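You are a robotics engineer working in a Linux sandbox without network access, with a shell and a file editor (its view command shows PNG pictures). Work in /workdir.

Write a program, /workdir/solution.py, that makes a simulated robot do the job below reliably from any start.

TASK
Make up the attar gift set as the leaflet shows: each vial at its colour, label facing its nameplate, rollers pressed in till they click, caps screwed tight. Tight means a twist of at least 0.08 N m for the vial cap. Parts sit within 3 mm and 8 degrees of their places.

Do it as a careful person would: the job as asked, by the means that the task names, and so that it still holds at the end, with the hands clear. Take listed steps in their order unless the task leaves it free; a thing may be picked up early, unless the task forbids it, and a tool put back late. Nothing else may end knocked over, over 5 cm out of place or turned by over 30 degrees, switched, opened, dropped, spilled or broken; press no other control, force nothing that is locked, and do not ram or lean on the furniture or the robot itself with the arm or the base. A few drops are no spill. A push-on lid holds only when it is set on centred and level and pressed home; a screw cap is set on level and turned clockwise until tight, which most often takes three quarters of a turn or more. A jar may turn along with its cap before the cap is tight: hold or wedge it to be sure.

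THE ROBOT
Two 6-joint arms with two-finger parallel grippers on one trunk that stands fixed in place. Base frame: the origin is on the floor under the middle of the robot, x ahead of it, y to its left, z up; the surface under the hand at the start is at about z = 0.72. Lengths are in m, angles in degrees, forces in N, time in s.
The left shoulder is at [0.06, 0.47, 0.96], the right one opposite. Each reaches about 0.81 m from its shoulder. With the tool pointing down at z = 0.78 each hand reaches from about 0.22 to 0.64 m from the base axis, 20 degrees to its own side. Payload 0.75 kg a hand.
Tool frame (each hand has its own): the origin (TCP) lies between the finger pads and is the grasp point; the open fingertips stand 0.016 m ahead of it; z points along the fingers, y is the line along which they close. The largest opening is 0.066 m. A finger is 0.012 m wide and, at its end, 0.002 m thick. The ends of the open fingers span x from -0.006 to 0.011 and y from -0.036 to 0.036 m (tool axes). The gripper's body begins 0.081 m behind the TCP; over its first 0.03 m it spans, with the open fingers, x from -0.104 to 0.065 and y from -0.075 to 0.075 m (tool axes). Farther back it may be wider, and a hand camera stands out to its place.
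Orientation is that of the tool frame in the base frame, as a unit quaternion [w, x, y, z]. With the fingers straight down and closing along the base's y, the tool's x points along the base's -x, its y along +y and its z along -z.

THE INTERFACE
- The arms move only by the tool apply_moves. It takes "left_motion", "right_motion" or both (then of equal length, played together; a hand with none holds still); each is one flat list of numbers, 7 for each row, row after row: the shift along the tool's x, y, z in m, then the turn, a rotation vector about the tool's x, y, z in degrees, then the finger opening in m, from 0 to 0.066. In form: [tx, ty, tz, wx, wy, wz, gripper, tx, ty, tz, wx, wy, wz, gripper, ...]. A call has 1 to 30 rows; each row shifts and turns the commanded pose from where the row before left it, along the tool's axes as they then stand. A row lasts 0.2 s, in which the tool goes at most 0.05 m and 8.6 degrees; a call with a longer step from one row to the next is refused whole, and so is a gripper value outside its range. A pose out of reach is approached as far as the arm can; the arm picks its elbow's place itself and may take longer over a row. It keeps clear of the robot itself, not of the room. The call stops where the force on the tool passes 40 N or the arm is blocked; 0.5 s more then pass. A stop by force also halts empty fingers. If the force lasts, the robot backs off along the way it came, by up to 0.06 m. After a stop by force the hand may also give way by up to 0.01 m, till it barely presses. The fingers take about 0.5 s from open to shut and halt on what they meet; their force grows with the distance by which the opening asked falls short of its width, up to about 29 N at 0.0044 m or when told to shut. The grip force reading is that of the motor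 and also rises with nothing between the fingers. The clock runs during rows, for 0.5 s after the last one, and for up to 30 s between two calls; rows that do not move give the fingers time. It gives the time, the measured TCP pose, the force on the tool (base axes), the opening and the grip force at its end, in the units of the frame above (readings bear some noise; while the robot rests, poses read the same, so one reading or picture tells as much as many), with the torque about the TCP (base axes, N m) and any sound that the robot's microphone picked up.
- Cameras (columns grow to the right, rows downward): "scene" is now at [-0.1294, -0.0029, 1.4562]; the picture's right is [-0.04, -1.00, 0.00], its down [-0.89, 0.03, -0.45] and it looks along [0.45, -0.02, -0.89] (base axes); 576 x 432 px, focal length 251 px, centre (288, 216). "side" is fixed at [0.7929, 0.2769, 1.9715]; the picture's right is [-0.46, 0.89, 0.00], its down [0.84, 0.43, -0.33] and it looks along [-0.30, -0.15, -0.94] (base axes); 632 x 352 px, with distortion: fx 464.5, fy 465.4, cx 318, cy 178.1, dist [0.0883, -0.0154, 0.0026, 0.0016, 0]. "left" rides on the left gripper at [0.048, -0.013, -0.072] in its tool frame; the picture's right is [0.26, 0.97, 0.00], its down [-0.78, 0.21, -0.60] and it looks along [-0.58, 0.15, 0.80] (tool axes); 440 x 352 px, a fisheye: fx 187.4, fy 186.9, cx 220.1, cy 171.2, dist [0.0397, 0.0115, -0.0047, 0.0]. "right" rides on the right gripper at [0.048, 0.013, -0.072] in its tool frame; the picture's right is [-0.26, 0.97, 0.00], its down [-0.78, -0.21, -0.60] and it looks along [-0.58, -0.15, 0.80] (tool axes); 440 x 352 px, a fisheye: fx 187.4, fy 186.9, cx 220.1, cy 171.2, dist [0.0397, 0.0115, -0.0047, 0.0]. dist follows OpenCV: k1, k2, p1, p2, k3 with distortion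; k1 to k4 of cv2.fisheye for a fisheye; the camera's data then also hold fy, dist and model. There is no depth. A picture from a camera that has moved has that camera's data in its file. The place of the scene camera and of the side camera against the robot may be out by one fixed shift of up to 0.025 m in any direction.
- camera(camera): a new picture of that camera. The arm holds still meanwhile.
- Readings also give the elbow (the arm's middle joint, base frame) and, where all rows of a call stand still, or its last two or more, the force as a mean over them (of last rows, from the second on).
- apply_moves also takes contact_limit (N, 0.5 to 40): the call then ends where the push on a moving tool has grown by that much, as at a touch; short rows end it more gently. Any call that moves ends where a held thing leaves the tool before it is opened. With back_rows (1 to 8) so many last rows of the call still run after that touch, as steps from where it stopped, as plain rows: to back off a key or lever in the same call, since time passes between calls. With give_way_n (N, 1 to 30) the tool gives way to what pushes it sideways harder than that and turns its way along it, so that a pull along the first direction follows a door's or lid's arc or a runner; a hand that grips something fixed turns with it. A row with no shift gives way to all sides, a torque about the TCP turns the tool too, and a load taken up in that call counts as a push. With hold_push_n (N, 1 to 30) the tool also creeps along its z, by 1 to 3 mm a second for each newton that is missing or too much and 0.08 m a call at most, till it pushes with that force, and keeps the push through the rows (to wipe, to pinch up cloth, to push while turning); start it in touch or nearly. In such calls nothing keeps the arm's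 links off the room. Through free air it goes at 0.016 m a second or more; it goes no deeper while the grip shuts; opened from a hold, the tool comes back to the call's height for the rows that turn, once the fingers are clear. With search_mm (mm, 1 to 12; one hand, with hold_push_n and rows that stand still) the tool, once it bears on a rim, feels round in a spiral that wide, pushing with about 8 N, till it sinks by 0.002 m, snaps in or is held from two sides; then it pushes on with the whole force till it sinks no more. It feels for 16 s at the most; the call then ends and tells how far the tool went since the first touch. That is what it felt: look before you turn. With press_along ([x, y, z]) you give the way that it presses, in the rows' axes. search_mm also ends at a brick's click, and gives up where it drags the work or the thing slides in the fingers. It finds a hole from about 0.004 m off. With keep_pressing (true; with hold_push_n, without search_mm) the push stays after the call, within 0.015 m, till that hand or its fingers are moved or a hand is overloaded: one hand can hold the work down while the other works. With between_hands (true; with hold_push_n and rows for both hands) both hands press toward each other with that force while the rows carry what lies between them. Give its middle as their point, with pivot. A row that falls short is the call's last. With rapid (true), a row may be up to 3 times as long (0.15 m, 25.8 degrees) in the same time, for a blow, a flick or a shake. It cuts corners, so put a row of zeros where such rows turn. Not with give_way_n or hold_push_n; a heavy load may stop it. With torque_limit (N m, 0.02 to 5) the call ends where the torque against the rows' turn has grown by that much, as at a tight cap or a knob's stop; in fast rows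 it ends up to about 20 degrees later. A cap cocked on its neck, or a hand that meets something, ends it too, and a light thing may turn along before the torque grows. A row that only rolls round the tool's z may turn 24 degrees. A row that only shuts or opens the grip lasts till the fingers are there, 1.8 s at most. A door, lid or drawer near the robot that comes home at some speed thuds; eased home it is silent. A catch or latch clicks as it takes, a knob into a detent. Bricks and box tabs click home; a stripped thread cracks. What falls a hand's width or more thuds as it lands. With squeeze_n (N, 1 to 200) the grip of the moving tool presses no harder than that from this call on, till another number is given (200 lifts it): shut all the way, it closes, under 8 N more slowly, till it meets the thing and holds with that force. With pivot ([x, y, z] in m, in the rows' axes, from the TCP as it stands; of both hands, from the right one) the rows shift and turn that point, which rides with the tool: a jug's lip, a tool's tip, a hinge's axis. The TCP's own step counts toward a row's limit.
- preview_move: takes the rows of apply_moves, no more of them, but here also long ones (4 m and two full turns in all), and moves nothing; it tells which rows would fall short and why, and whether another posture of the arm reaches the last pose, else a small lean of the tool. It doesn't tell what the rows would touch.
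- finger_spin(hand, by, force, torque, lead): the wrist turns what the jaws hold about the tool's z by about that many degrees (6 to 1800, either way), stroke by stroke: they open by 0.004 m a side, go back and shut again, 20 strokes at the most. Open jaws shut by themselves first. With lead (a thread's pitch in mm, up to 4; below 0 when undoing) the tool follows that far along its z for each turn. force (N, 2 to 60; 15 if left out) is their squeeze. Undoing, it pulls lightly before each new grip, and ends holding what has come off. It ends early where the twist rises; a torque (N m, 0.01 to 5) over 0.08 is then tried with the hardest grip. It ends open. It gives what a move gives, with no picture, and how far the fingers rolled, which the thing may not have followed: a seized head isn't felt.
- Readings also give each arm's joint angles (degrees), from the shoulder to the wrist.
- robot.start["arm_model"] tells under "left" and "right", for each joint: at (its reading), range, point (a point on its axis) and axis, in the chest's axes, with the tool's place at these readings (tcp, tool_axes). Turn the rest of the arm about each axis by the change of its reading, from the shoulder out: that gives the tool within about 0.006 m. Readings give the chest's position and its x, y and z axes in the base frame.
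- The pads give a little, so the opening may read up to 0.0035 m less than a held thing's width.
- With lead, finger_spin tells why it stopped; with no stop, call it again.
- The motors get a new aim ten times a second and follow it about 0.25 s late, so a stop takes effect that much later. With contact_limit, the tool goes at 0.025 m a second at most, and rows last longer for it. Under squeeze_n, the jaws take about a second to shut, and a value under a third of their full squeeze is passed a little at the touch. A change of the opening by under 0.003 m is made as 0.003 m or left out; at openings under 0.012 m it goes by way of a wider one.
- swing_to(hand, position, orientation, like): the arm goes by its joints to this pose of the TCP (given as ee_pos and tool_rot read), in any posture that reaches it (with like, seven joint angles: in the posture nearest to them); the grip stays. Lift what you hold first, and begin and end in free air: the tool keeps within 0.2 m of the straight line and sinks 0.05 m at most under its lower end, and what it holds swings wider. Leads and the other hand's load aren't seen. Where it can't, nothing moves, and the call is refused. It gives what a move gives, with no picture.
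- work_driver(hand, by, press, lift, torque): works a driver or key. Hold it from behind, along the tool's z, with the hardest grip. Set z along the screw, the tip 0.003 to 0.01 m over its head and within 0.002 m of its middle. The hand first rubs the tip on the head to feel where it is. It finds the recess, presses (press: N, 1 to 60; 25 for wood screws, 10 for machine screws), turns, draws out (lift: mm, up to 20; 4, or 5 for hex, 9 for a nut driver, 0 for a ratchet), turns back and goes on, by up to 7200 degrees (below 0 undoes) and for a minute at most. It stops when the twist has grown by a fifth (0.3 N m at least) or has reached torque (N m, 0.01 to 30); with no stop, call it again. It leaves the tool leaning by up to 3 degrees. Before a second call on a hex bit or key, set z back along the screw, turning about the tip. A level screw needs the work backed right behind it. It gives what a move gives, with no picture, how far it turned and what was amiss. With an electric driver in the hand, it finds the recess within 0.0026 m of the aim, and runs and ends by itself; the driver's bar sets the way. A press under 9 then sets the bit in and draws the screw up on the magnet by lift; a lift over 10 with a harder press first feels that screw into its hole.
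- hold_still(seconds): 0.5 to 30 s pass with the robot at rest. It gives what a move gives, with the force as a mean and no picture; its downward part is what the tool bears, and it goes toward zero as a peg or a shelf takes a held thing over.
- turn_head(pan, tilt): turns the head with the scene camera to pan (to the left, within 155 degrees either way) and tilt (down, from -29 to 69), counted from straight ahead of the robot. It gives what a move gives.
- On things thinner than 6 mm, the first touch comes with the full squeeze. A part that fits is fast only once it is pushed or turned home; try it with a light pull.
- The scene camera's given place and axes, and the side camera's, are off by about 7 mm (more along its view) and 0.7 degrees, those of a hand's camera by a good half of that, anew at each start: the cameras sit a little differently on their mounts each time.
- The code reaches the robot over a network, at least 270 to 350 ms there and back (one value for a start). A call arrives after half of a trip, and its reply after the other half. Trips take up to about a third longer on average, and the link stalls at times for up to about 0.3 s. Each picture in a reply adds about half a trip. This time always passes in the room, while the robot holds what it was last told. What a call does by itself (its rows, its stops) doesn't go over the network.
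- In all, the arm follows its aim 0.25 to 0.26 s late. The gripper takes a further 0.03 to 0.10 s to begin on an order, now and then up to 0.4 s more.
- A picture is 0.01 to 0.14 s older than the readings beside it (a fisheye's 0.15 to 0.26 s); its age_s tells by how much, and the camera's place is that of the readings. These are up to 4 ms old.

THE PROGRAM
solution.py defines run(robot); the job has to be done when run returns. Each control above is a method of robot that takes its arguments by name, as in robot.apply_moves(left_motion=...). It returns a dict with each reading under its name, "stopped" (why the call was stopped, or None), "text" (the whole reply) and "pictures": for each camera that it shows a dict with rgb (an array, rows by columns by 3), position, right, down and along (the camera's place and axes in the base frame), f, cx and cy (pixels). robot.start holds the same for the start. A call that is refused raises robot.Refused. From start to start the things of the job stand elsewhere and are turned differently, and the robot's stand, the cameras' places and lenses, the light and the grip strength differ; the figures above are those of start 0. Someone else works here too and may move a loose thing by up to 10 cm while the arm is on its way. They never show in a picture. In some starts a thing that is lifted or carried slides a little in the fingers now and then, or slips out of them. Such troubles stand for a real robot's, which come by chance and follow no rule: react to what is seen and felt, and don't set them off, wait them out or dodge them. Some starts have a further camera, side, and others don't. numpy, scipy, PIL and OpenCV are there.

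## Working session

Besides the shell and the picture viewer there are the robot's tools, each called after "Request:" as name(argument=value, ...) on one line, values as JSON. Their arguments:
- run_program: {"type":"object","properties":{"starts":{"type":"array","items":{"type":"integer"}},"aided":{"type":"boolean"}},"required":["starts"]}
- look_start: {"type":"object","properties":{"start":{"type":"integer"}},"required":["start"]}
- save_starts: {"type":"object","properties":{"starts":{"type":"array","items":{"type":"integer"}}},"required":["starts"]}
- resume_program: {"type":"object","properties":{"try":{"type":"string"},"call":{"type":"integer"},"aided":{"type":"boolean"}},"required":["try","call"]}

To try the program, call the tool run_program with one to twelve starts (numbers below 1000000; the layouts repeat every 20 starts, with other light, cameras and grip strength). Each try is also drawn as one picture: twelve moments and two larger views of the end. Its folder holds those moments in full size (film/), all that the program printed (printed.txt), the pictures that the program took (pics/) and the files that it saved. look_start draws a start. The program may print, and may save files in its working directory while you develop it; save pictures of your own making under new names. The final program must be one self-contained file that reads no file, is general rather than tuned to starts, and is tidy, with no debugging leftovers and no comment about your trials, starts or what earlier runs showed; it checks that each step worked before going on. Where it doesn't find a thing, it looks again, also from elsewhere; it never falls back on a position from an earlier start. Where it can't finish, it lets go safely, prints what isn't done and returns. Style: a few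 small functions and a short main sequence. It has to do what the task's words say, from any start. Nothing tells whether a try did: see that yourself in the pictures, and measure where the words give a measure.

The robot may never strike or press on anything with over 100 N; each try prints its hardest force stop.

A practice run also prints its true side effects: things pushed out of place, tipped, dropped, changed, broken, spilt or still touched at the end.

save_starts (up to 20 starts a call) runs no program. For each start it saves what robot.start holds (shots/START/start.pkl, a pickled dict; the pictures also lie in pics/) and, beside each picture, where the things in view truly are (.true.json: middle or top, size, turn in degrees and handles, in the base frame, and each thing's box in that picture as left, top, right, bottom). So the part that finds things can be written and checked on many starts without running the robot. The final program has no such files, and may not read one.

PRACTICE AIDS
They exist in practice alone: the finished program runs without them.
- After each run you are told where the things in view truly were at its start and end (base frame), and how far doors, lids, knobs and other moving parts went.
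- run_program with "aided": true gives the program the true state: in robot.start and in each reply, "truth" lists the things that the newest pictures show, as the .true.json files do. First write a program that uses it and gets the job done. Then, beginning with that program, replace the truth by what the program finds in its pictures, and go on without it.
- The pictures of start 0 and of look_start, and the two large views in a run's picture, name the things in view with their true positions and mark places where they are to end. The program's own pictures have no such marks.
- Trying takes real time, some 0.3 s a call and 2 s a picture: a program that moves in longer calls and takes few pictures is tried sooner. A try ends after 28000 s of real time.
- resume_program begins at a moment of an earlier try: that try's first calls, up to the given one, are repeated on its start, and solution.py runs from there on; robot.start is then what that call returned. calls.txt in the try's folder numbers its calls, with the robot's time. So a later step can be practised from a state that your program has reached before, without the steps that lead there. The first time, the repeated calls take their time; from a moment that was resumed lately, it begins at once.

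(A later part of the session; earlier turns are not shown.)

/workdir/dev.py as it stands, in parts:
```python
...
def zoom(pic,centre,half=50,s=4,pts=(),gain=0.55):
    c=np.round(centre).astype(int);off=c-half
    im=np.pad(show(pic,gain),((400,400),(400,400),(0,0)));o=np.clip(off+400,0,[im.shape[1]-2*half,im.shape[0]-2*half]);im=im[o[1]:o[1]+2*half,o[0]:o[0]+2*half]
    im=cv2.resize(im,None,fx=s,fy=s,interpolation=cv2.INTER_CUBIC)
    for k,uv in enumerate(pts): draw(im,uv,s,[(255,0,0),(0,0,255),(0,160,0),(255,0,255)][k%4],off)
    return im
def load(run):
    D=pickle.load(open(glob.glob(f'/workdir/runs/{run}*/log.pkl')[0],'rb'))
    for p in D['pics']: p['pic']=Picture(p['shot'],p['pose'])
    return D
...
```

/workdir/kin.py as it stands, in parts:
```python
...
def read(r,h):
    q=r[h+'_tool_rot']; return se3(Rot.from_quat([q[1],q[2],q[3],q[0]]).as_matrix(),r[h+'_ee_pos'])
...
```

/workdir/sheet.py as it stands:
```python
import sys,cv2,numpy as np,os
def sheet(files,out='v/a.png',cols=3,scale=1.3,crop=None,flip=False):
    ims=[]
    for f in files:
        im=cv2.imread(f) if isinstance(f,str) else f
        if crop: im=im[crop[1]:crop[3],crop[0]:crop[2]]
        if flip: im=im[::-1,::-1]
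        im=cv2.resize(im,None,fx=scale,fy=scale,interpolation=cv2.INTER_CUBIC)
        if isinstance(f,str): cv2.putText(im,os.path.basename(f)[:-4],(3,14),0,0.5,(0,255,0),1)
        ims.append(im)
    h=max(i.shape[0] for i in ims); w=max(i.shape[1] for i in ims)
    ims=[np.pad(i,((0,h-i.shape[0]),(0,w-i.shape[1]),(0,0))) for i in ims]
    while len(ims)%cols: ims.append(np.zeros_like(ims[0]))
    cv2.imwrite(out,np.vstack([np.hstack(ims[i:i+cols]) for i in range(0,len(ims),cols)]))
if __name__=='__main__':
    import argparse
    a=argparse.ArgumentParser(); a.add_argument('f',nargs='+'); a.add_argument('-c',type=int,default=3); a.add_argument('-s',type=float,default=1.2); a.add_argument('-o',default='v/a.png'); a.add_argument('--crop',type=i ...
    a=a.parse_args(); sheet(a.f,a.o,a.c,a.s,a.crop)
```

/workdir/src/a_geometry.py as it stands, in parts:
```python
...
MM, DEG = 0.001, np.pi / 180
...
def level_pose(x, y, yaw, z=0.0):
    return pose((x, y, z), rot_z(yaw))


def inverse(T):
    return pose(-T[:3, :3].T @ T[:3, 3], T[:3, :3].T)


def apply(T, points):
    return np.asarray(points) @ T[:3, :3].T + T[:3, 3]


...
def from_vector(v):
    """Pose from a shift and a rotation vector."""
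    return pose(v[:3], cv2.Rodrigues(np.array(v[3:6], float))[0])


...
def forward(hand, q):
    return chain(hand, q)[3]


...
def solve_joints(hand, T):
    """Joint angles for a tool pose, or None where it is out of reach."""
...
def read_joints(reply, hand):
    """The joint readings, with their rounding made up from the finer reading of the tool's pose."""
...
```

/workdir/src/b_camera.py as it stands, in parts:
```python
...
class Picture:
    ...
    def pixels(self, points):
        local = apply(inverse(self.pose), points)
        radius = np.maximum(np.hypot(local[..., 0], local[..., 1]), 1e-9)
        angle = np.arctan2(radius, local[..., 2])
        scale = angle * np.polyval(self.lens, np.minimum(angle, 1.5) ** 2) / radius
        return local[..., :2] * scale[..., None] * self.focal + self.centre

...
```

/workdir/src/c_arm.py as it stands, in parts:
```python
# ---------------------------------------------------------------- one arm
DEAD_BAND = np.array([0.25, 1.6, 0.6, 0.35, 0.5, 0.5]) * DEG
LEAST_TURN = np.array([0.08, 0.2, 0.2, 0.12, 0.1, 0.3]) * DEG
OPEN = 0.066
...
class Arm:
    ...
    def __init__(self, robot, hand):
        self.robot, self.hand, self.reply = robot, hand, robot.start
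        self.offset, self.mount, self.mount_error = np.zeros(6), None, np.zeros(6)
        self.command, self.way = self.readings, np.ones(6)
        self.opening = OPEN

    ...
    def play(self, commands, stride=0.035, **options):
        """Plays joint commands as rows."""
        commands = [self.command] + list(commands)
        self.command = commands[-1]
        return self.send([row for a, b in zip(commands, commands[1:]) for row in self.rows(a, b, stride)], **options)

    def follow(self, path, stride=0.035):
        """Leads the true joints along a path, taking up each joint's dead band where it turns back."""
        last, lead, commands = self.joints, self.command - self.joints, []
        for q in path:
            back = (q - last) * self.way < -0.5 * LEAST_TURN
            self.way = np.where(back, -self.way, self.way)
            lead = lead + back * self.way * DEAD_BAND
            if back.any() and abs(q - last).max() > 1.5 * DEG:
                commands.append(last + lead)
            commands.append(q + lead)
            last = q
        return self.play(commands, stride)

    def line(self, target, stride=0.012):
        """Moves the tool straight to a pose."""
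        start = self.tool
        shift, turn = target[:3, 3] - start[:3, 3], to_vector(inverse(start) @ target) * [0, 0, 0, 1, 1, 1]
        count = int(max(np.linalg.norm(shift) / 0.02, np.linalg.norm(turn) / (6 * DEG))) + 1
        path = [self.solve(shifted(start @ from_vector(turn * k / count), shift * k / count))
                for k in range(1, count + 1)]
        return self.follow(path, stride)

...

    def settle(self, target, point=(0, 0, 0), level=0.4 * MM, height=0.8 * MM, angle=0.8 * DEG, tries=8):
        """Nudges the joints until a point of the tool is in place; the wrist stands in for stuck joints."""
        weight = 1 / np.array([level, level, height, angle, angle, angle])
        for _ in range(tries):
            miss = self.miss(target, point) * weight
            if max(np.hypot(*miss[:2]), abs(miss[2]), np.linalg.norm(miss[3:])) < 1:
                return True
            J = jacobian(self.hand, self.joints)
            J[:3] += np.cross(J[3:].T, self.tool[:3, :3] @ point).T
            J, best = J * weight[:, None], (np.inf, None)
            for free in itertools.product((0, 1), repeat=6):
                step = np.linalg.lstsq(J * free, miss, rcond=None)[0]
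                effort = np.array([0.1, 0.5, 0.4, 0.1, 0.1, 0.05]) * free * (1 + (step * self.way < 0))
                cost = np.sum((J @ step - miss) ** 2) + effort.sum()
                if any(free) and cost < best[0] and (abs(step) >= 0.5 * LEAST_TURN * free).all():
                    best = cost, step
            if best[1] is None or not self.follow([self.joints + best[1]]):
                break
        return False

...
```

```bash
cd /workdir && cat > t6.py <<'EOF'
exec(open('dev.py').read())
L=pickle.load(open('runs/005_start7/log.pkl','rb'))
M=[l for l in L if l[0]=='move']
q0=read_joints(M[0][4],'left');c0=M[0][3]
for l in M:
    q=read_joints(l[4],'left')
    print(l[2],(l[3]-c0)/DEG,' q',(q-q0)/DEG,' err',(forward('left',l[3])[:3,3]-forward('left',q)[:3,3])*1e3, l[4]['t'])
EOF
python t6.py
```

```text
j0 [0. 0. 0. 0. 0. 0.]  q [0. 0. 0. 0. 0. 0.]  err [ 2.79 -0.18  4.71] 17.2
j0 [0.18 0.   0.   0.   0.   0.  ]  q [ 0.25  0.02  0.   -0.49 -0.02  0.81]  err [ 2.35 -0.32  4.69] 18.3
j0 [0.36 0.   0.   0.   0.   0.  ]  q [ 0.4   0.05  0.06 -0.89 -0.08  1.21]  err [ 2.78 -0.07  5.08] 19.3
j0 [0.54 0.   0.   0.   0.   0.  ]  q [ 0.56  0.06  0.06 -1.19 -0.1   1.6 ]  err [2.92 0.3  4.97] 20.4
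j0 [0.72 0.   0.   0.   0.   0.  ]  q [ 0.71  0.07  0.11  1.12  0.29 -0.89]  err [ 4.27 -1.46  6.95] 21.5
j0 [0.9 0.  0.  0.  0.  0. ]  q [ 0.8   0.11  0.07 -0.4  -0.21  0.7 ]  err [3.37 0.37 5.79] 22.6
j0 [0.72 0.   0.   0.   0.   0.  ]  q [ 0.86  0.09  0.1  -0.39 -0.3   0.7 ]  err [ 1.46 -1.39  5.63] 23.6
j0 [0.54 0.   0.   0.   0.   0.  ]  q [ 0.87  0.1   0.09 -0.19 -0.32  0.41]  err [-0.03 -2.84  5.71] 24.7
j0 [0.36 0.   0.   0.   0.   0.  ]  q [ 0.57  0.09  0.1   0.02 -0.32  0.01]  err [ 0.85 -2.24  5.83] 25.8
j0 [0.18 0.   0.   0.   0.   0.  ]  q [ 0.56  0.09  0.11  0.01 -0.21  0.21]  err [ 0.03 -3.39  6.03] 27.0
j0 [0. 0. 0. 0. 0. 0.]  q [ 0.27  0.11  0.08  0.41 -0.13 -0.4 ]  err [ 0.86 -2.86  6.29] 28.1
j0 [-0.18  0.    0.    0.    0.    0.  ]  q [ 0.25  0.12  0.08  0.41 -0.13 -0.19]  err [-0.25 -3.92  6.38] 29.1
j0 [-0.36  0.    0.    0.    0.    0.  ]  q [ 0.    0.12  0.06  0.5  -0.12 -0.3 ]  err [ 0.12 -3.49  6.37] 30.2
j0 [-0.54  0.    0.    0.    0.    0.  ]  q [-0.34  0.17  0.02  0.83 -0.11 -0.88]  err [ 1.2  -2.53  6.75] 31.3
j0 [-0.72  0.    0.    0.    0.    0.  ]  q [-0.35  0.15  0.03  0.92 -0.01 -0.89]  err [ 0.23 -3.83  6.87] 32.3
j0 [-0.9  0.   0.   0.   0.   0. ]  q [-0.66  0.15  0.03  1.11 -0.   -0.99]  err [ 1.19 -3.04  6.87] 33.4
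j0 [-0.72  0.    0.    0.    0.    0.  ]  q [-0.66  0.15  0.03  1.21  0.   -1.09]  err [ 2.53 -1.93  6.98] 34.5
j0 [-0.54  0.    0.    0.    0.    0.  ]  q [-0.59  0.14  0.04  1.1   0.1  -0.7 ]  err [ 3.71 -1.12  6.99] 35.5
j0 [-0.36  0.    0.    0.    0.    0.  ]  q [-0.37  0.13  0.04 -0.38  0.1   0.51]  err [ 3.66 -0.18  6.2 ] 36.6
j0 [-0.18  0.    0.    0.    0.    0.  ]  q [-0.17  0.13  0.06 -0.3   0.08  0.41]  err [ 3.47 -0.46  6.27] 37.6
j1 [-0.18  0.3   0.    0.    0.    0.  ]  q [-0.12  0.21  0.06 -0.9   0.08  1.1 ]  err [ 2.92 -0.01  3.89] 38.7
j1 [-0.18  0.6   0.    0.    0.    0.  ]  q [-0.13  0.61  0.06  0.3  -0.21 -0.1 ]  err [ 2.01 -1.13  5.1 ] 39.8
j1 [-0.18  0.9   0.    0.    0.    0.  ]  q [-0.07  0.87  0.08 -0.68 -0.13  0.82]  err [ 2.04 -0.8   4.45] 40.8
j1 [-0.18  1.2   0.    0.    0.    0.  ]  q [-0.06  1.18  0.09  0.02  0.07  0.22]  err [ 2.6  -1.39  5.07] 41.9
j1 [-0.18  1.5   0.    0.    0.    0.  ]  q [-0.04  1.58  0.09 -0.78  0.08  1.11]  err [ 2.81 -1.09  5.7 ] 42.9
j1 [-0.18  1.8   0.    0.    0.    0.  ]  q [-0.04  1.81  0.07  1.21  0.08 -1.09]  err [ 2.28 -2.5   5.79] 44.0
j1 [-0.18  1.5   0.    0.    0.    0.  ]  q [-0.04  1.8   0.08  0.72  0.07 -0.69]  err [ 2.92 -2.71  8.57] 45.0
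j1 [-0.18  1.2   0.    0.    0.    0.  ]  q [-0.04  1.8   0.07  0.71  0.18 -0.59]  err [ 3.78 -3.14 11.56] 46.1
j1 [-0.18  0.9   0.    0.    0.    0.  ]  q [-0.08  1.77  0.11  1.91  0.19 -1.79]  err [ 4.5  -4.48 15.07] 47.2
j1 [-0.18  0.6   0.    0.    0.    0.  ]  q [-0.07  1.77  0.1   1.81  0.18 -1.69]  err [ 4.93 -4.88 17.95] 48.2
j1 [-0.18  0.3   0.    0.    0.    0.  ]  q [-0.09  1.76  0.1   0.51  0.1  -0.19]  err [ 5.53 -4.16 20.07] 49.3
j1 [-0.18  0.    0.    0.    0.    0.  ]  q [-0.07  1.73  0.08  0.52  0.28 -0.28]  err [ 6.34 -4.62 22.87] 50.4
j1 [-0.18 -0.3   0.    0.    0.    0.  ]  q [-0.05  1.36  0.09  1.62  0.17 -1.38]  err [ 5.46 -5.5  22.74] 51.5
j1 [-0.18 -0.6   0.    0.    0.    0.  ]  q [-0.09  1.05  0.11  0.11 -0.01  0.1 ]  err [ 5.38 -4.05 21.86] 52.6
j1 [-0.18 -0.9   0.    0.    0.    0.  ]  q [-0.07  0.96  0.09  1.22  0.18 -0.98]  err [ 5.89 -5.28 24.64] 53.7
j1 [-0.18 -1.2   0.    0.    0.    0.  ]  q [-0.05  0.64  0.02 -0.39  0.19  0.71]  err [ 5.6  -3.67 23.19] 54.8
j1 [-0.18 -0.9   0.    0.    0.    0.  ]  q [-0.06  0.63  0.06  0.6   0.17 -0.5 ]  err [ 5.1  -4.11 20.77] 55.8
j1 [-0.18 -0.6   0.    0.    0.    0.  ]  q [-0.06  0.62  0.06  0.21  0.07  0.11]  err [ 4.44 -3.36 17.47] 56.9
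j1 [-0.18 -0.3   0.    0.    0.    0.  ]  q [-0.09  0.6   0.08  0.91 -0.21 -1.09]  err [ 3.2  -3.28 14.3 ] 58.0
j1 [-0.18  0.    0.    0.    0.    0.  ]  q [-0.09  0.63  0.04  0.41 -0.2  -0.39]  err [ 2.67 -2.37 11.19] 59.0
j2 [-0.18  0.    0.18  0.    0.    0.  ]  q [-0.08  0.62  0.1   0.71 -0.31 -0.7 ]  err [ 1.62 -2.16 10.28] 60.1
j2 [-0.18  0.    0.36  0.    0.    0.  ]  q [-0.07  0.63  0.13  1.01 -0.1  -0.89]  err [ 1.61 -1.78  9.88] 61.1
j2 [-0.18  0.    0.54  0.    0.    0.  ]  q [-0.07  0.62  0.31  0.4  -0.11 -0.3 ]  err [ 1.63 -1.36  9.48] 62.2
j2 [-0.18  0.    0.72  0.    0.    0.  ]  q [-0.06  0.64  0.44  0.82 -0.1  -0.69]  err [ 1.41 -1.56  9.57] 63.3
j2 [-0.18  0.    0.9   0.    0.    0.  ]  q [-0.07  0.64  0.68  0.32 -0.12 -0.18]  err [ 1.71 -1.39  9.65] 64.3
j2 [-0.18  0.    1.08  0.    0.    0.  ]  q [-0.06  0.66  0.89 -0.58 -0.12  0.82]  err [ 2.   -0.92  9.54] 65.4
j2 [-0.18  0.    0.9   0.    0.    0.  ]  q [-0.09  0.64  1.01  0.   -0.2   0.2 ]  err [ 3.14 -2.46 11.36] 66.5
j2 [-0.18  0.    0.72  0.    0.    0.  ]  q [-0.08  0.63  1.02  0.51 -0.2  -0.29]  err [ 3.83 -3.69 12.67] 67.5
j2 [-0.18  0.    0.54  0.    0.    0.  ]  q [-0.06  0.63  0.92  0.52  0.09 -0.29]  err [ 5.03 -4.12 13.57] 68.6
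j2 [-0.18  0.    0.36  0.    0.    0.  ]  q [-0.06  0.63  0.92  0.12  0.09 -0.08]  err [ 5.83 -4.58 14.47] 69.7
j2 [-0.18  0.    0.18  0.    0.    0.  ]  q [-0.05  0.65  0.73  0.01  0.09  0.41]  err [ 5.73 -4.53 14.56] 70.8
j2 [-0.18  0.    0.    0.    0.    0.  ]  q [-0.05  0.63  0.48  0.21  0.08  0.21]  err [ 5.35 -4.31 14.08] 71.8
j2 [-0.18  0.   -0.18  0.    0.    0.  ]  q [-0.07  0.64  0.19  1.11  0.08 -0.79]  err [ 4.83 -4.38 13.98] 72.9
j2 [-0.18  0.   -0.36  0.    0.    0.  ]  q [-0.05  0.62  0.02  0.62  0.2  -0.39]  err [ 5.17 -4.14 13.83] 74.0
j2 [-0.18  0.   -0.54  0.    0.    0.  ]  q [-0.06  0.62 -0.28  1.21  0.4  -0.99]  err [ 5.24 -3.99 13.66] 75.0
j2 [-0.18  0.   -0.72  0.    0.    0.  ]  q [-0.08  0.63 -0.28  0.92 -0.1  -0.89]  err [ 4.52 -4.44 14.07] 76.1
j2 [-0.18  0.   -0.54  0.    0.    0.  ]  q [-0.07  0.63 -0.29  0.81 -0.21 -0.79]  err [ 3.34 -3.62 12.73] 77.1
j2 [-0.18  0.   -0.36  0.    0.    0.  ]  q [-0.07  0.63 -0.29  0.81 -0.21 -0.79]  err [ 2.56 -2.88 11.61] 78.2
j2 [-0.18  0.   -0.18  0.    0.    0.  ]  q [-0.08  0.63 -0.28  0.01 -0.3  -0.09]  err [ 1.77 -1.53 10.1 ] 79.2
j2 [-0.18  0.    0.    0.    0.    0.  ]  q [-0.07  0.64 -0.21  0.41 -0.31 -0.3 ]  err [ 1.14 -1.44  9.67] 80.3
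j3 [-0.18  0.    0.    0.18  0.    0.  ]  q [-0.07  0.64 -0.2   0.41 -0.31 -0.3 ]  err [ 1.16 -1.38  9.59] 81.3
j3 [-0.18  0.    0.    0.36  0.    0.  ]  q [-0.07  0.64 -0.18  0.82  0.29 -0.39]  err [ 3.17 -1.61 10.6 ] 82.4
j3 [-0.18  0.    0.    0.54  0.    0.  ]  q [-0.07  0.64 -0.18  0.82  0.29 -0.39]  err [ 3.2  -1.47 10.52] 83.5
j3 [-0.18  0.    0.    0.72  0.    0.  ]  q [-0.07  0.63 -0.17  0.11  0.3   0.61]  err [ 3.41 -0.8  10.05] 84.5
j3 [-0.18  0.    0.    0.9   0.    0.  ]  q [-0.07  0.65 -0.2   1.32  0.29 -0.19]  err [ 3.09 -1.51 10.52] 85.6
j3 [-0.18  0.    0.    1.08  0.    0.  ]  q [-0.07  0.65 -0.2   1.32  0.29 -0.19]  err [ 3.13 -1.37 10.43] 86.6
j3 [-0.18  0.    0.    0.9   0.    0.  ]  q [-0.07  0.65 -0.2   1.32  0.29 -0.19]  err [ 3.09 -1.51 10.52] 87.7
j3 [-0.18  0.    0.    0.72  0.    0.  ]  q [-0.07  0.65 -0.2   1.32  0.29 -0.19]  err [ 3.06 -1.65 10.61] 88.8
j3 [-0.18  0.    0.    0.54  0.    0.  ]  q [-0.07  0.64 -0.2   1.62  0.29 -0.89]  err [ 3.02 -1.99 10.8 ] 89.8
j3 [-0.18  0.    0.    0.36  0.    0.  ]  q [-0.07  0.64 -0.2   1.62  0.29 -0.89]  err [ 2.99 -2.13 10.89] 90.9
j3 [-0.18  0.    0.    0.18  0.    0.  ]  q [-0.07  0.64 -0.2   1.62  0.29 -0.89]  err [ 2.95 -2.27 10.98] 92.0
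j3 [-0.18  0.    0.    0.    0.    0.  ]  q [-0.05  0.63 -0.19 -0.49  0.29  0.61]  err [ 3.12 -0.88  9.89] 93.0
j3 [-0.18  0.    0.   -0.18  0.    0.  ]  q [-0.05  0.63 -0.19 -0.59  0.28  0.61]  err [ 3.09 -0.93  9.97] 94.1
j3 [-0.18  0.    0.   -0.36  0.    0.  ]  q [-0.04  0.63 -0.18 -0.59  0.29  0.61]  err [ 3.05 -1.15 10.07] 95.2
j3 [-0.18  0.    0.   -0.54  0.    0.  ]  q [-0.05  0.62 -0.18 -0.68  0.29  0.61]  err [ 3.1  -1.18 10.07] 96.2
j3 [-0.18  0.    0.   -0.72  0.    0.  ]  q [-0.05  0.62 -0.18 -0.68  0.29  0.61]  err [ 3.08 -1.32 10.16] 97.3
j3 [-0.18  0.    0.   -0.54  0.    0.  ]  q [-0.05  0.62 -0.18 -0.68  0.29  0.61]  err [ 3.1  -1.18 10.07] 98.3
j3 [-0.18  0.    0.   -0.36  0.    0.  ]  q [-0.05  0.62 -0.18 -0.68  0.29  0.61]  err [ 3.14 -1.04  9.98] 99.4
j3 [-0.18  0.    0.   -0.18  0.    0.  ]  q [-0.05  0.63 -0.16  1.02  0.2  -1.09]  err [ 2.65 -2.37 10.79] 100.6
j3 [-0.18  0.    0.    0.    0.    0.  ]  q [-0.04  0.63 -0.16  0.71  0.19 -0.79]  err [ 2.68 -2.03 10.59] 101.6
j4 [-0.18  0.    0.    0.    0.18  0.  ]  q [-0.05  0.63  0.02  0.21 -0.02 -0.3 ]  err [ 2.32 -2.39 10.95] 102.7
j4 [-0.18  0.    0.    0.    0.36  0.  ]  q [-0.04  0.63  0.04  0.01 -0.   -0.1 ]  err [ 1.91 -2.37 10.74] 103.8
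j4 [-0.18  0.    0.    0.    0.54  0.  ]  q [-0.05  0.61  0.07  0.81  0.61 -0.49]  err [ 3.29 -3.03 11.64] 104.8
j4 [-0.18  0.    0.    0.    0.72  0.  ]  q [-0.03  0.62  0.04  0.81  0.69 -0.49]  err [ 2.75 -3.08 11.48] 105.9
j4 [-0.18  0.    0.    0.    0.9   0.  ]  q [-0.04  0.62  0.04  0.52  0.69 -0.39]  err [ 2.26 -2.79 11.07] 107.0
j4 [-0.18  0.    0.    0.    1.08  0.  ]  q [-0.03  0.62  0.04  0.22  0.8  -0.18]  err [ 2.07 -2.59 10.84] 108.0
j4 [-0.18  0.    0.    0.    0.9   0.  ]  q [-0.03  0.62  0.04  0.22  0.8  -0.18]  err [ 2.66 -2.58 11.07] 109.0
j4 [-0.18  0.    0.    0.    0.72  0.  ]  q [-0.06  0.63  0.01 -0.19  0.8   0.31]  err [ 3.38 -1.94 10.98] 110.1
j4 [-0.18  0.    0.    0.    0.54  0.  ]  q [-0.06  0.63  0.02 -0.28  0.79  0.51]  err [ 3.95 -1.91 11.2 ] 111.2
j4 [-0.18  0.    0.    0.    0.36  0.  ]  q [-0.04  0.63  0.01 -0.19  0.78  0.31]  err [ 4.35 -2.01 11.42] 112.2
j4 [-0.18  0.    0.    0.    0.18  0.  ]  q [-0.05  0.62  0.03  0.11  0.7   0.01]  err [ 4.8  -2.26 11.77] 113.3
j4 [-0.18  0.    0.    0.    0.    0.  ]  q [-0.08  0.62  0.04  0.52  0.21 -0.29]  err [ 3.87 -2.46 11.61] 114.3
j4 [-0.18  0.    0.    0.   -0.18  0.  ]  q [-0.07  0.61  0.03  0.71  0.21 -0.39]  err [ 4.35 -2.63 11.85] 115.4
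j4 [-0.18  0.    0.    0.   -0.36  0.  ]  q [-0.07  0.62  0.04  0.71  0.2  -0.39]  err [ 4.93 -2.62 12.17] 116.4
j4 [-0.18  0.    0.    0.   -0.54  0.  ]  q [-0.06  0.63  0.    1.72 -0.32 -1.49]  err [ 3.46 -3.34 12.08] 117.4
j4 [-0.18  0.    0.    0.   -0.72  0.  ]  q [-0.06  0.62  0.01  1.72 -0.31 -1.49]  err [ 4.03 -3.4  12.33] 118.5
j4 [-0.18  0.    0.    0.   -0.54  0.  ]  q [-0.06  0.62  0.01  1.72 -0.31 -1.49]  err [ 3.45 -3.42 12.09] 119.5
j4 [-0.18  0.    0.    0.   -0.36  0.  ]  q [-0.06  0.63  0.01  1.52 -0.41 -1.29]  err [ 2.59 -3.25 11.66] 120.6
j4 [-0.18  0.    0.    0.   -0.18  0.  ]  q [-0.07  0.62  0.03  1.61 -0.3  -1.49]  err [ 2.56 -3.34 11.73] 121.7
j4 [-0.18  0.    0.    0.    0.    0.  ]  q [-0.08  0.63  0.02  1.61 -0.3  -1.49]  err [ 1.99 -3.28 11.49] 122.7
j5 [-0.18  0.    0.    0.    0.    0.18]  q [-0.08  0.63  0.02  1.61 -0.3  -1.49]  err [ 1.99 -3.28 11.49] 123.8
j5 [-0.18  0.    0.    0.    0.    0.36]  q [-0.08  0.64  0.03  0.91 -0.3  -0.39]  err [ 2.18 -2.78 11.29] 124.9
j5 [-0.18  0.    0.    0.    0.    0.54]  q [-0.08  0.64  0.03  0.91 -0.3  -0.39]  err [ 2.18 -2.78 11.29] 125.9
j5 [-0.18  0.    0.    0.    0.    0.72]  q [-0.06  0.63  0.01  0.41 -0.21  0.61]  err [ 2.32 -2.39 10.98] 126.9
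j5 [-0.18  0.    0.    0.    0.    0.9 ]  q [-0.06  0.64  0.    0.3  -0.22  0.7 ]  err [ 2.32 -2.31 10.97] 128.0
j5 [-0.18  0.    0.    0.    0.    1.08]  q [-0.06  0.64  0.    0.3  -0.22  0.7 ]  err [ 2.32 -2.31 10.97] 129.1
j5 [-0.18  0.    0.    0.    0.    0.9 ]  q [-0.07  0.66 -0.01 -0.09 -0.22  1.11]  err [ 2.36 -1.94 10.85] 130.1
j5 [-0.18  0.    0.    0.    0.    0.72]  q [-0.07  0.66 -0.01 -0.09 -0.22  1.11]  err [ 2.36 -1.94 10.85] 131.2
j5 [-0.18  0.    0.    0.    0.    0.54]  q [-0.07  0.66 -0.01 -0.09 -0.22  1.11]  err [ 2.36 -1.94 10.85] 132.3
j5 [-0.18  0.    0.    0.    0.    0.36]  q [-0.07  0.65 -0.01  0.21 -0.22  0.41]  err [ 2.34 -2.14 10.95] 133.3
j5 [-0.18  0.    0.    0.    0.    0.18]  q [-0.07  0.65 -0.01  0.21 -0.22  0.41]  err [ 2.34 -2.14 10.95] 134.4
j5 [-0.18  0.    0.    0.    0.    0.  ]  q [-0.07  0.66 -0.01  0.31 -0.23 -0.19]  err [ 2.25 -2.25 11.04] 135.4
j5 [-0.18  0.    0.    0.    0.   -0.18]  q [-0.07  0.66 -0.01  0.31 -0.23 -0.19]  err [ 2.25 -2.25 11.04] 136.5
j5 [-0.18  0.    0.    0.    0.   -0.36]  q [-0.08  0.66 -0.01  0.02 -0.22 -0.08]  err [ 2.46 -1.95 10.95] 137.6
j5 [-0.18  0.    0.    0.    0.   -0.54]  q [-0.08  0.65 -0.01  0.11 -0.22 -0.59]  err [ 2.43 -2.04 10.95] 138.6
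j5 [-0.18  0.    0.    0.    0.   -0.72]  q [-0.08  0.66 -0.01  0.11 -0.21 -0.69]  err [ 2.45 -2.05 11.05] 139.7
j5 [-0.18  0.    0.    0.    0.   -0.54]  q [-0.08  0.66 -0.    0.21 -0.22 -0.69]  err [ 2.43 -2.13 11.05] 140.7
j5 [-0.18  0.    0.    0.    0.   -0.36]  q [-0.08  0.66 -0.    0.21 -0.22 -0.69]  err [ 2.43 -2.13 11.05] 141.8
j5 [-0.18  0.    0.    0.    0.   -0.18]  q [-0.06  0.63  0.05 -1.   -0.2   1.2 ]  err [ 2.76 -1.44 10.5 ] 142.8
j5 [-0.18  0.    0.    0.    0.    0.  ]  q [-0.06  0.63  0.05 -1.   -0.2   1.2 ]  err [ 2.76 -1.44 10.5 ] 143.9
big [-0.18  2.    0.    0.    0.    0.  ]  q [-0.03  2.04  0.02 -0.18 -0.01  0.41]  err [ 1.98 -1.31  5.01] 144.9
still [-0.18  2.    0.    0.    0.    0.  ]  q [-0.03  2.07  0.02  0.12 -0.02  0.21]  err [ 1.99 -1.62  5.47] 146.0
still [-0.18  2.    0.    0.    0.    0.  ]  q [-0.03  2.07  0.02  0.12 -0.02  0.21]  err [ 1.99 -1.62  5.47] 147.1
still [-0.18  2.    0.    0.    0.    0.  ]  q [-0.03  2.07  0.02  0.12 -0.02  0.21]  err [ 1.99 -1.62  5.47] 148.2
big [-0.18  0.    0.    0.    0.    0.  ]  q [-0.05  1.86  0.02  0.52  0.19 -0.19]  err [ 5.84 -4.8  23.76] 149.2
still [-0.18  0.    0.    0.    0.    0.  ]  q [-0.03  1.85  0.    0.51  0.28 -0.19]  err [ 5.95 -4.79 23.66] 150.2
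still [-0.18  0.    0.    0.    0.    0.  ]  q [-0.03  1.85  0.    0.51  0.28 -0.19]  err [ 5.95 -4.79 23.66] 151.3
still [-0.18  0.    0.    0.    0.    0.  ]  q [-0.03  1.85  0.    0.51  0.28 -0.19]  err [ 5.95 -4.79 23.66] 152.4
big [-0.18  2.    0.    0.    0.    0.  ]  q [-0.04  1.91  0.02  0.31  0.08 -0.29]  err [ 2.03 -1.37  4.11] 153.4
still [-0.18  2.    0.    0.    0.    0.  ]  q [-0.04  1.92  0.02  0.31  0.08 -0.29]  err [ 2.03 -1.38  4.2 ] 154.5
still [-0.18  2.    0.    0.    0.    0.  ]  q [-0.04  1.92  0.02  0.31  0.08 -0.29]  err [ 2.03 -1.38  4.2 ] 155.5
still [-0.18  2.    0.    0.    0.    0.  ]  q [-0.04  1.92  0.02  0.31  0.08 -0.29]  err [ 2.03 -1.38  4.2 ] 156.6
```

```bash
cd /workdir && cat > t7.py <<'EOF'
exec(open('dev.py').read())
D=load('006')
st=pickle.load(open('shots/9/start.pkl','rb'))
T={h:None for h in('left','right')};last={};rec=[]
for _,n,name,kw,r in D['log']:
    if name!='apply_moves': continue
    h='left' if 'left_motion' in kw else 'right'
    rows=np.array(kw[h+'_motion']).reshape(-1,7)
    q=read_joints(r,h)
    if T[h] is None: T[h]=forward(h,read_joints(st,h));last[h]=(read_joints(st,h),)*2
    for row in rows: T[h]=T[h]@from_vector(np.r_[row[:3],row[3:6]*DEG])
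    c=solve_joints(h,T[h])
    rec.append((h=='left',len(rows),q,(c-last[h][0])/DEG,(q-last[h][1])/DEG,(c-q)/DEG))
    last[h]=(c,q)
im=np.full((800,1500,3),255,np.uint8)
# lag relative to the posture's mean, against dq
groups=[];g=[]
for r in rec:
    if r[1]>3 and g: groups.append(g);g=[]
    g.append(r)
for j in range(6):
    ox,oy=250+500*(j%3),200+400*(j//3)
    cv2.line(im,(ox-240,oy),(ox+240,oy),(0,0,0));cv2.line(im,(ox,oy-190),(ox,oy+190),(0,0,0))
    for k in range(-4,5): cv2.line(im,(ox-240,oy+k*40),(ox+240,oy+k*40),(220,220,220));cv2.line(im,(ox+k*50,oy-190),(ox+k*50,oy+190),(220,220,220))
    for g in groups:
        if len(g)<5 or g[0][2][4]<30*DEG: continue
        lag=np.array([r[5][j] for r in g]);m=(lag.max()+lag.min())/2 if j in(1,2) else lag.mean()
        for r in g: cv2.circle(im,(int(ox+np.clip(r[4][j],-1.15,1.15)*200),int(oy-(r[5][j]-m)*160)),2,(255,0,0) if r[0] else (0,0,255),-1)
cv2.imwrite('v/a.png',im)
for g in groups:
    if len(g)>4:
        lag=np.array([r[5] for r in g]);print(g[0][0],g[0][2]/DEG,'min',lag.min(0),'max',lag.max(0))
EOF
python t7.py
```

```text
True [-47.83  26.9  116.16  51.59  14.31 -70.31] min [-0.24 -1.1   0.03 -2.28 -0.19 -0.41] max [0.47 0.61 0.29 0.2  0.39 2.65]
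True [-42.29  38.26  89.76  -1.09  51.95   4.2 ] min [-0.33 -1.28 -0.35  0.11 -0.5  -0.31] max [0.19 0.38 0.64 0.38 0.29 0.3 ]
True [-40.99  25.64 117.63 -53.61  13.62 134.09] min [-0.17 -1.08 -0.57 -0.1  -0.38 -2.89] max [0.3  0.73 0.57 3.02 0.52 0.12]
True [-50.85  27.76 112.24  16.49  27.22 140.5 ] min [ 0.17 -0.93 -0.66 -0.96 -0.25  0.06] max [ 0.43  0.59 -0.16  0.24  0.74  1.18]
True [ -48.5    31.74  110.96  -49.91   14.52 -108.71] min [-0.09 -1.13 -0.26 -1.06 -0.41 -0.92] max [0.48 0.56 0.01 0.75 0.29 1.11]
True [-63.11  37.3   93.91  39.5   45.8  -96.  ] min [-0.1  -1.46 -0.25 -0.62 -0.51  0.11] max [0.4  0.18 0.77 0.11 0.05 0.99]
True [-51.3   44.84  75.7   -0.8   59.62   3.  ] min [-0.1  -1.62 -0.   -0.29 -0.49 -0.2 ] max [0.2  0.08 0.92 0.12 0.23 0.68]
True [-60.57  32.72 107.85  49.1   17.64 109.2 ] min [-0.14  0.38  0.14 -2.11 -0.74  0.27] max [ 0.53  0.56  0.39 -0.2  -0.03  2.22]
False [  63.94   16.95  122.61  -22.39   31.71 -107.9 ] min [-0.23  0.33 -0.64  0.27 -0.35 -0.67] max [ 0.32  0.66  0.14  0.59  0.31 -0.08]
False [ 42.09  12.98 130.82  59.71  15.4  -81.19] min [-0.28 -0.49  0.02 -1.01 -0.39 -0.61] max [ 0.34  0.83  0.29  0.44 -0.07  1.37]
False [ 49.5   23.87 109.34   0.4   45.63   0.2 ] min [ 0.01 -0.75 -0.61 -0.68 -0.48 -0.2 ] max [0.11 0.78 0.14 0.14 0.32 0.4 ]
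False [ 56.45  12.   133.32 -57.5   12.52  80.7 ] min [-0.12 -0.61  0.01 -2.41 -0.56 -0.46] max [0.35 1.18 0.07 0.77 0.31 2.75]
False [ 47.5   12.85 129.77  17.61  23.34 143.52] min [-0.05 -0.76 -0.04 -0.93 -0.61  0.68] max [ 0.4   0.52  0.59 -0.67  0.2   1.12]
False [ 30.88  21.26 117.44  44.59  19.11 -65.2 ] min [-0.01 -1.06 -0.26 -1.1  -1.   -0.  ] max [ 0.54  0.68  0.05 -0.22 -0.19  1.08]
False [37.18 32.15 93.71  1.39 53.52 -0.6 ] min [ 0.09  0.38 -0.21 -0.68 -0.39  0.4 ] max [ 0.26  0.51  0.09 -0.2   0.37  0.51]
False [ 48.1   22.07 115.76 -46.98  28.93  89.91] min [ 0.05 -1.35 -0.14 -1.17 -0.34  0.  ] max [ 0.48  0.41  0.21 -0.01  0.5   1.25]
False [ 35.99  19.94 117.45  14.    27.94 148.31] min [-0.34 -1.15 -0.23 -1.4  -0.19 -0.16] max [ 0.26  0.71  0.34 -0.19  0.22  1.46]
True [-48.91  46.9   59.63   0.37  73.52   1.68] min [ 0.01 -1.63 -0.3  -0.18 -0.18  0.1 ] max [ 0.46 -0.04  0.58  0.18  0.5   0.51]
False [  37.29   23.46  106.9    92.91   35.61 -116.69] min [-0.22 -1.31 -0.27 -0.75 -0.41 -1.4 ] max [0.14 0.49 0.59 1.07 0.03 0.8 ]
True [-48.11  45.72  61.    -0.61  73.03  73.  ] min [-0.09  0.28 -1.11 -0.29 -0.12 -0.02] max [0.5  0.47 0.12 0.04 0.5  0.5 ]
True [-48.2   45.86  60.63  -0.7   73.65 -17.21] min [-0.21  0.18 -0.57 -0.22 -0.5   0.14] max [ 0.37  0.49 -0.14  0.35  0.27  0.24]
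True [-48.04  45.65  61.86  -0.71  72.27 -62.3 ] min [-0.17 -1.38 -0.35  0.09  0.3   0.04] max [ 0.26 -1.09 -0.14  0.44  0.37  0.14]
True [ -48.18   45.64   61.11   -0.59   73.24 -107.22] min [ 0.23  0.12 -0.92 -0.49 -0.2  -0.14] max [ 0.33  0.6  -0.01  0.28  0.57  0.51]
True [-48.1   45.42  62.11  -0.7   71.94  73.1 ] min [-0.03 -1.32 -0.87 -0.14  0.05 -0.25] max [0.25 0.57 0.25 0.01 0.74 0.35]
True [-48.13  46.08  60.54  -0.72  73.54  27.79] min [-0.14  0.14 -0.62 -0.16 -0.37 -0.07] max [ 0.37  0.18 -0.11  0.03  0.81  0.42]
True [-48.22  45.31  61.74  -0.8   72.53 -17.5 ] min [ 0.22 -1.08 -0.61 -0.18 -0.24  0.04] max [ 0.36 -1.05  0.33  0.31  0.53  0.43]
True [-48.12  45.77  61.24  -0.11  72.75 -62.21] min [ 0.18  0.37 -0.79 -0.48 -0.13 -0.06] max [ 0.21  0.48 -0.24  0.02  0.45  0.24]
True [ -48.11   45.92   61.33   -0.5    72.96 -107.1 ] min [-0.08 -1.47 -0.4   0.05 -0.13 -0.2 ] max [-0.03 -1.03  0.26  0.12  0.53  0.19]
```

View /workdir/v/a.png

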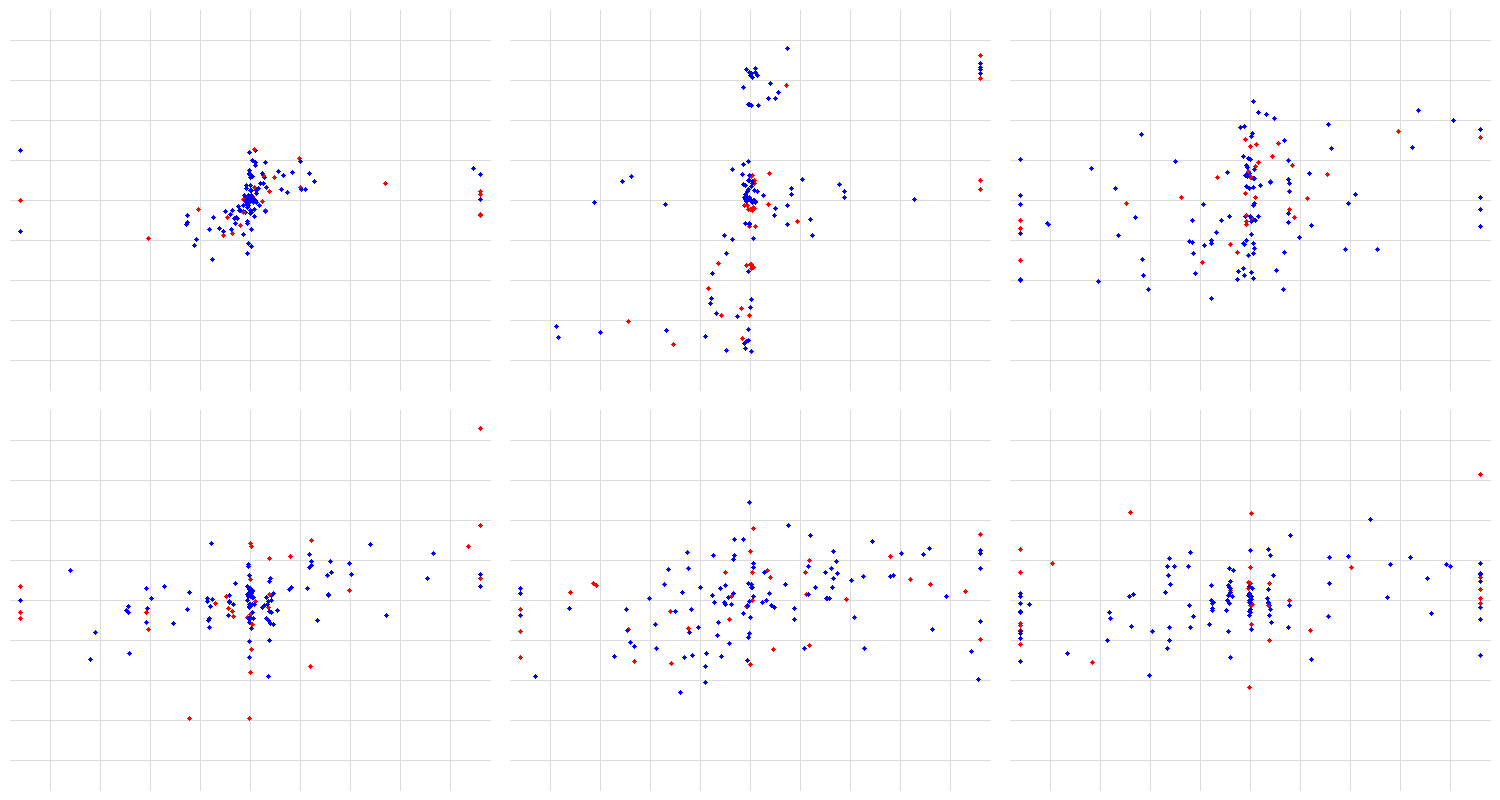

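```bash
cd /workdir && python - <<'EOF'
s=open('src/c_arm.py').read()
s=s.replace('''DEAD_BAND = np.array([0.25, 1.6, 0.6, 0.35, 0.5, 0.5]) * DEG
LEAST_TURN = np.array([0.08, 0.2, 0.2, 0.12, 0.1, 0.3]) * DEG''','''STICTION = np.array([0.15, 0.75, 0.3, 0.15, 0.2, 0.15]) * DEG
LEAST_TURN = np.array([0.04, 0.08, 0.1, 0.08, 0.06, 0.2]) * DEG''')
s=s.replace("self.command, self.way = self.readings, np.ones(6)","self.command, self.sag = self.readings, np.zeros(6)")
i=s.index("    def follow(");j=s.index("    def line(")
s=s[:i]+'''    def follow(self, path, stride=0.035):
        """Leads the true joints along a path, with each command ahead by the joint's sag and stiction."""
        start = last = self.joints
        commands, way = [], np.zeros(6)
        for q in path:
            before, way = way, np.sign(q - last) * (abs(q - last) > 0.5 * LEAST_TURN)
            lead = self.sag + way * STICTION - self.offset
            if (way != before)[1:3].any() and abs(q - last).max() > 1.5 * DEG:
                commands.append(last + lead)
            commands.append(q + lead)
            last = q
        done = self.play(commands, stride)
        lag = self.command - self.readings
        seen = np.where(way != 0, lag - way * STICTION, np.clip(self.sag, lag - STICTION, lag + STICTION))
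        self.sag += (seen - self.sag) * (0.8 if abs(last - start).max() > 5 * DEG else 0.5)
        return done

'''+s[j:]
s=s.replace("effort = np.array([0.1, 0.5, 0.4, 0.1, 0.1, 0.05]) * free * (1 + (step * self.way < 0))\n                cost = np.sum((J @ step - miss) ** 2) + effort.sum()",
 "cost = np.sum((J @ step - miss) ** 2) + np.dot([0.15, 0.5, 0.6, 0.1, 0.1, 0.05], free)")
s=s.replace("(abs(step) >= 0.5 * LEAST_TURN * free)","(abs(step) >= LEAST_TURN * free)")
s=s.replace("level=0.4 * MM, height=0.8 * MM, angle=0.8 * DEG, tries=8","level=0.6 * MM, height=1.2 * MM, angle=1 * DEG, tries=12")
open('src/c_arm.py','w').write(s)
EOF
cat > t4.py <<'EOF'
exec(open('dev.py').read())
D=load('006');P=D['pics']
stand=level_pose(.48837,.010,-86.35*DEG,.744);fix=stand@inverse(level_pose(.489,.013,-86*DEG,.744))
def Z(i,c,half=24,s=8,gain=.5): return zoom(P[i]['pic'],P[i]['pic'].pixels(apply(fix,np.array(c))),half,s,gain=gain)
sheet([Z(i,[.395,.138,.727]) for i in (20,21,22,23,24,27)]+[Z(i,[.367,.057,.731],32,6) for i in (25,26,27,28,29,22)],'v/a.png',4,1)
sheet([Z(i,[.309,-.157,.755],48,4) for i in range(30,35)]+[Z(i,[.417,-.181,.755],48,4) for i in range(35,39)]+[Z(i,[.511,-.17,.755],48,4) for i in (35,36,37)],'v/b.png',4,1)
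EOF
python t4.py
```

```text
(no output)
```

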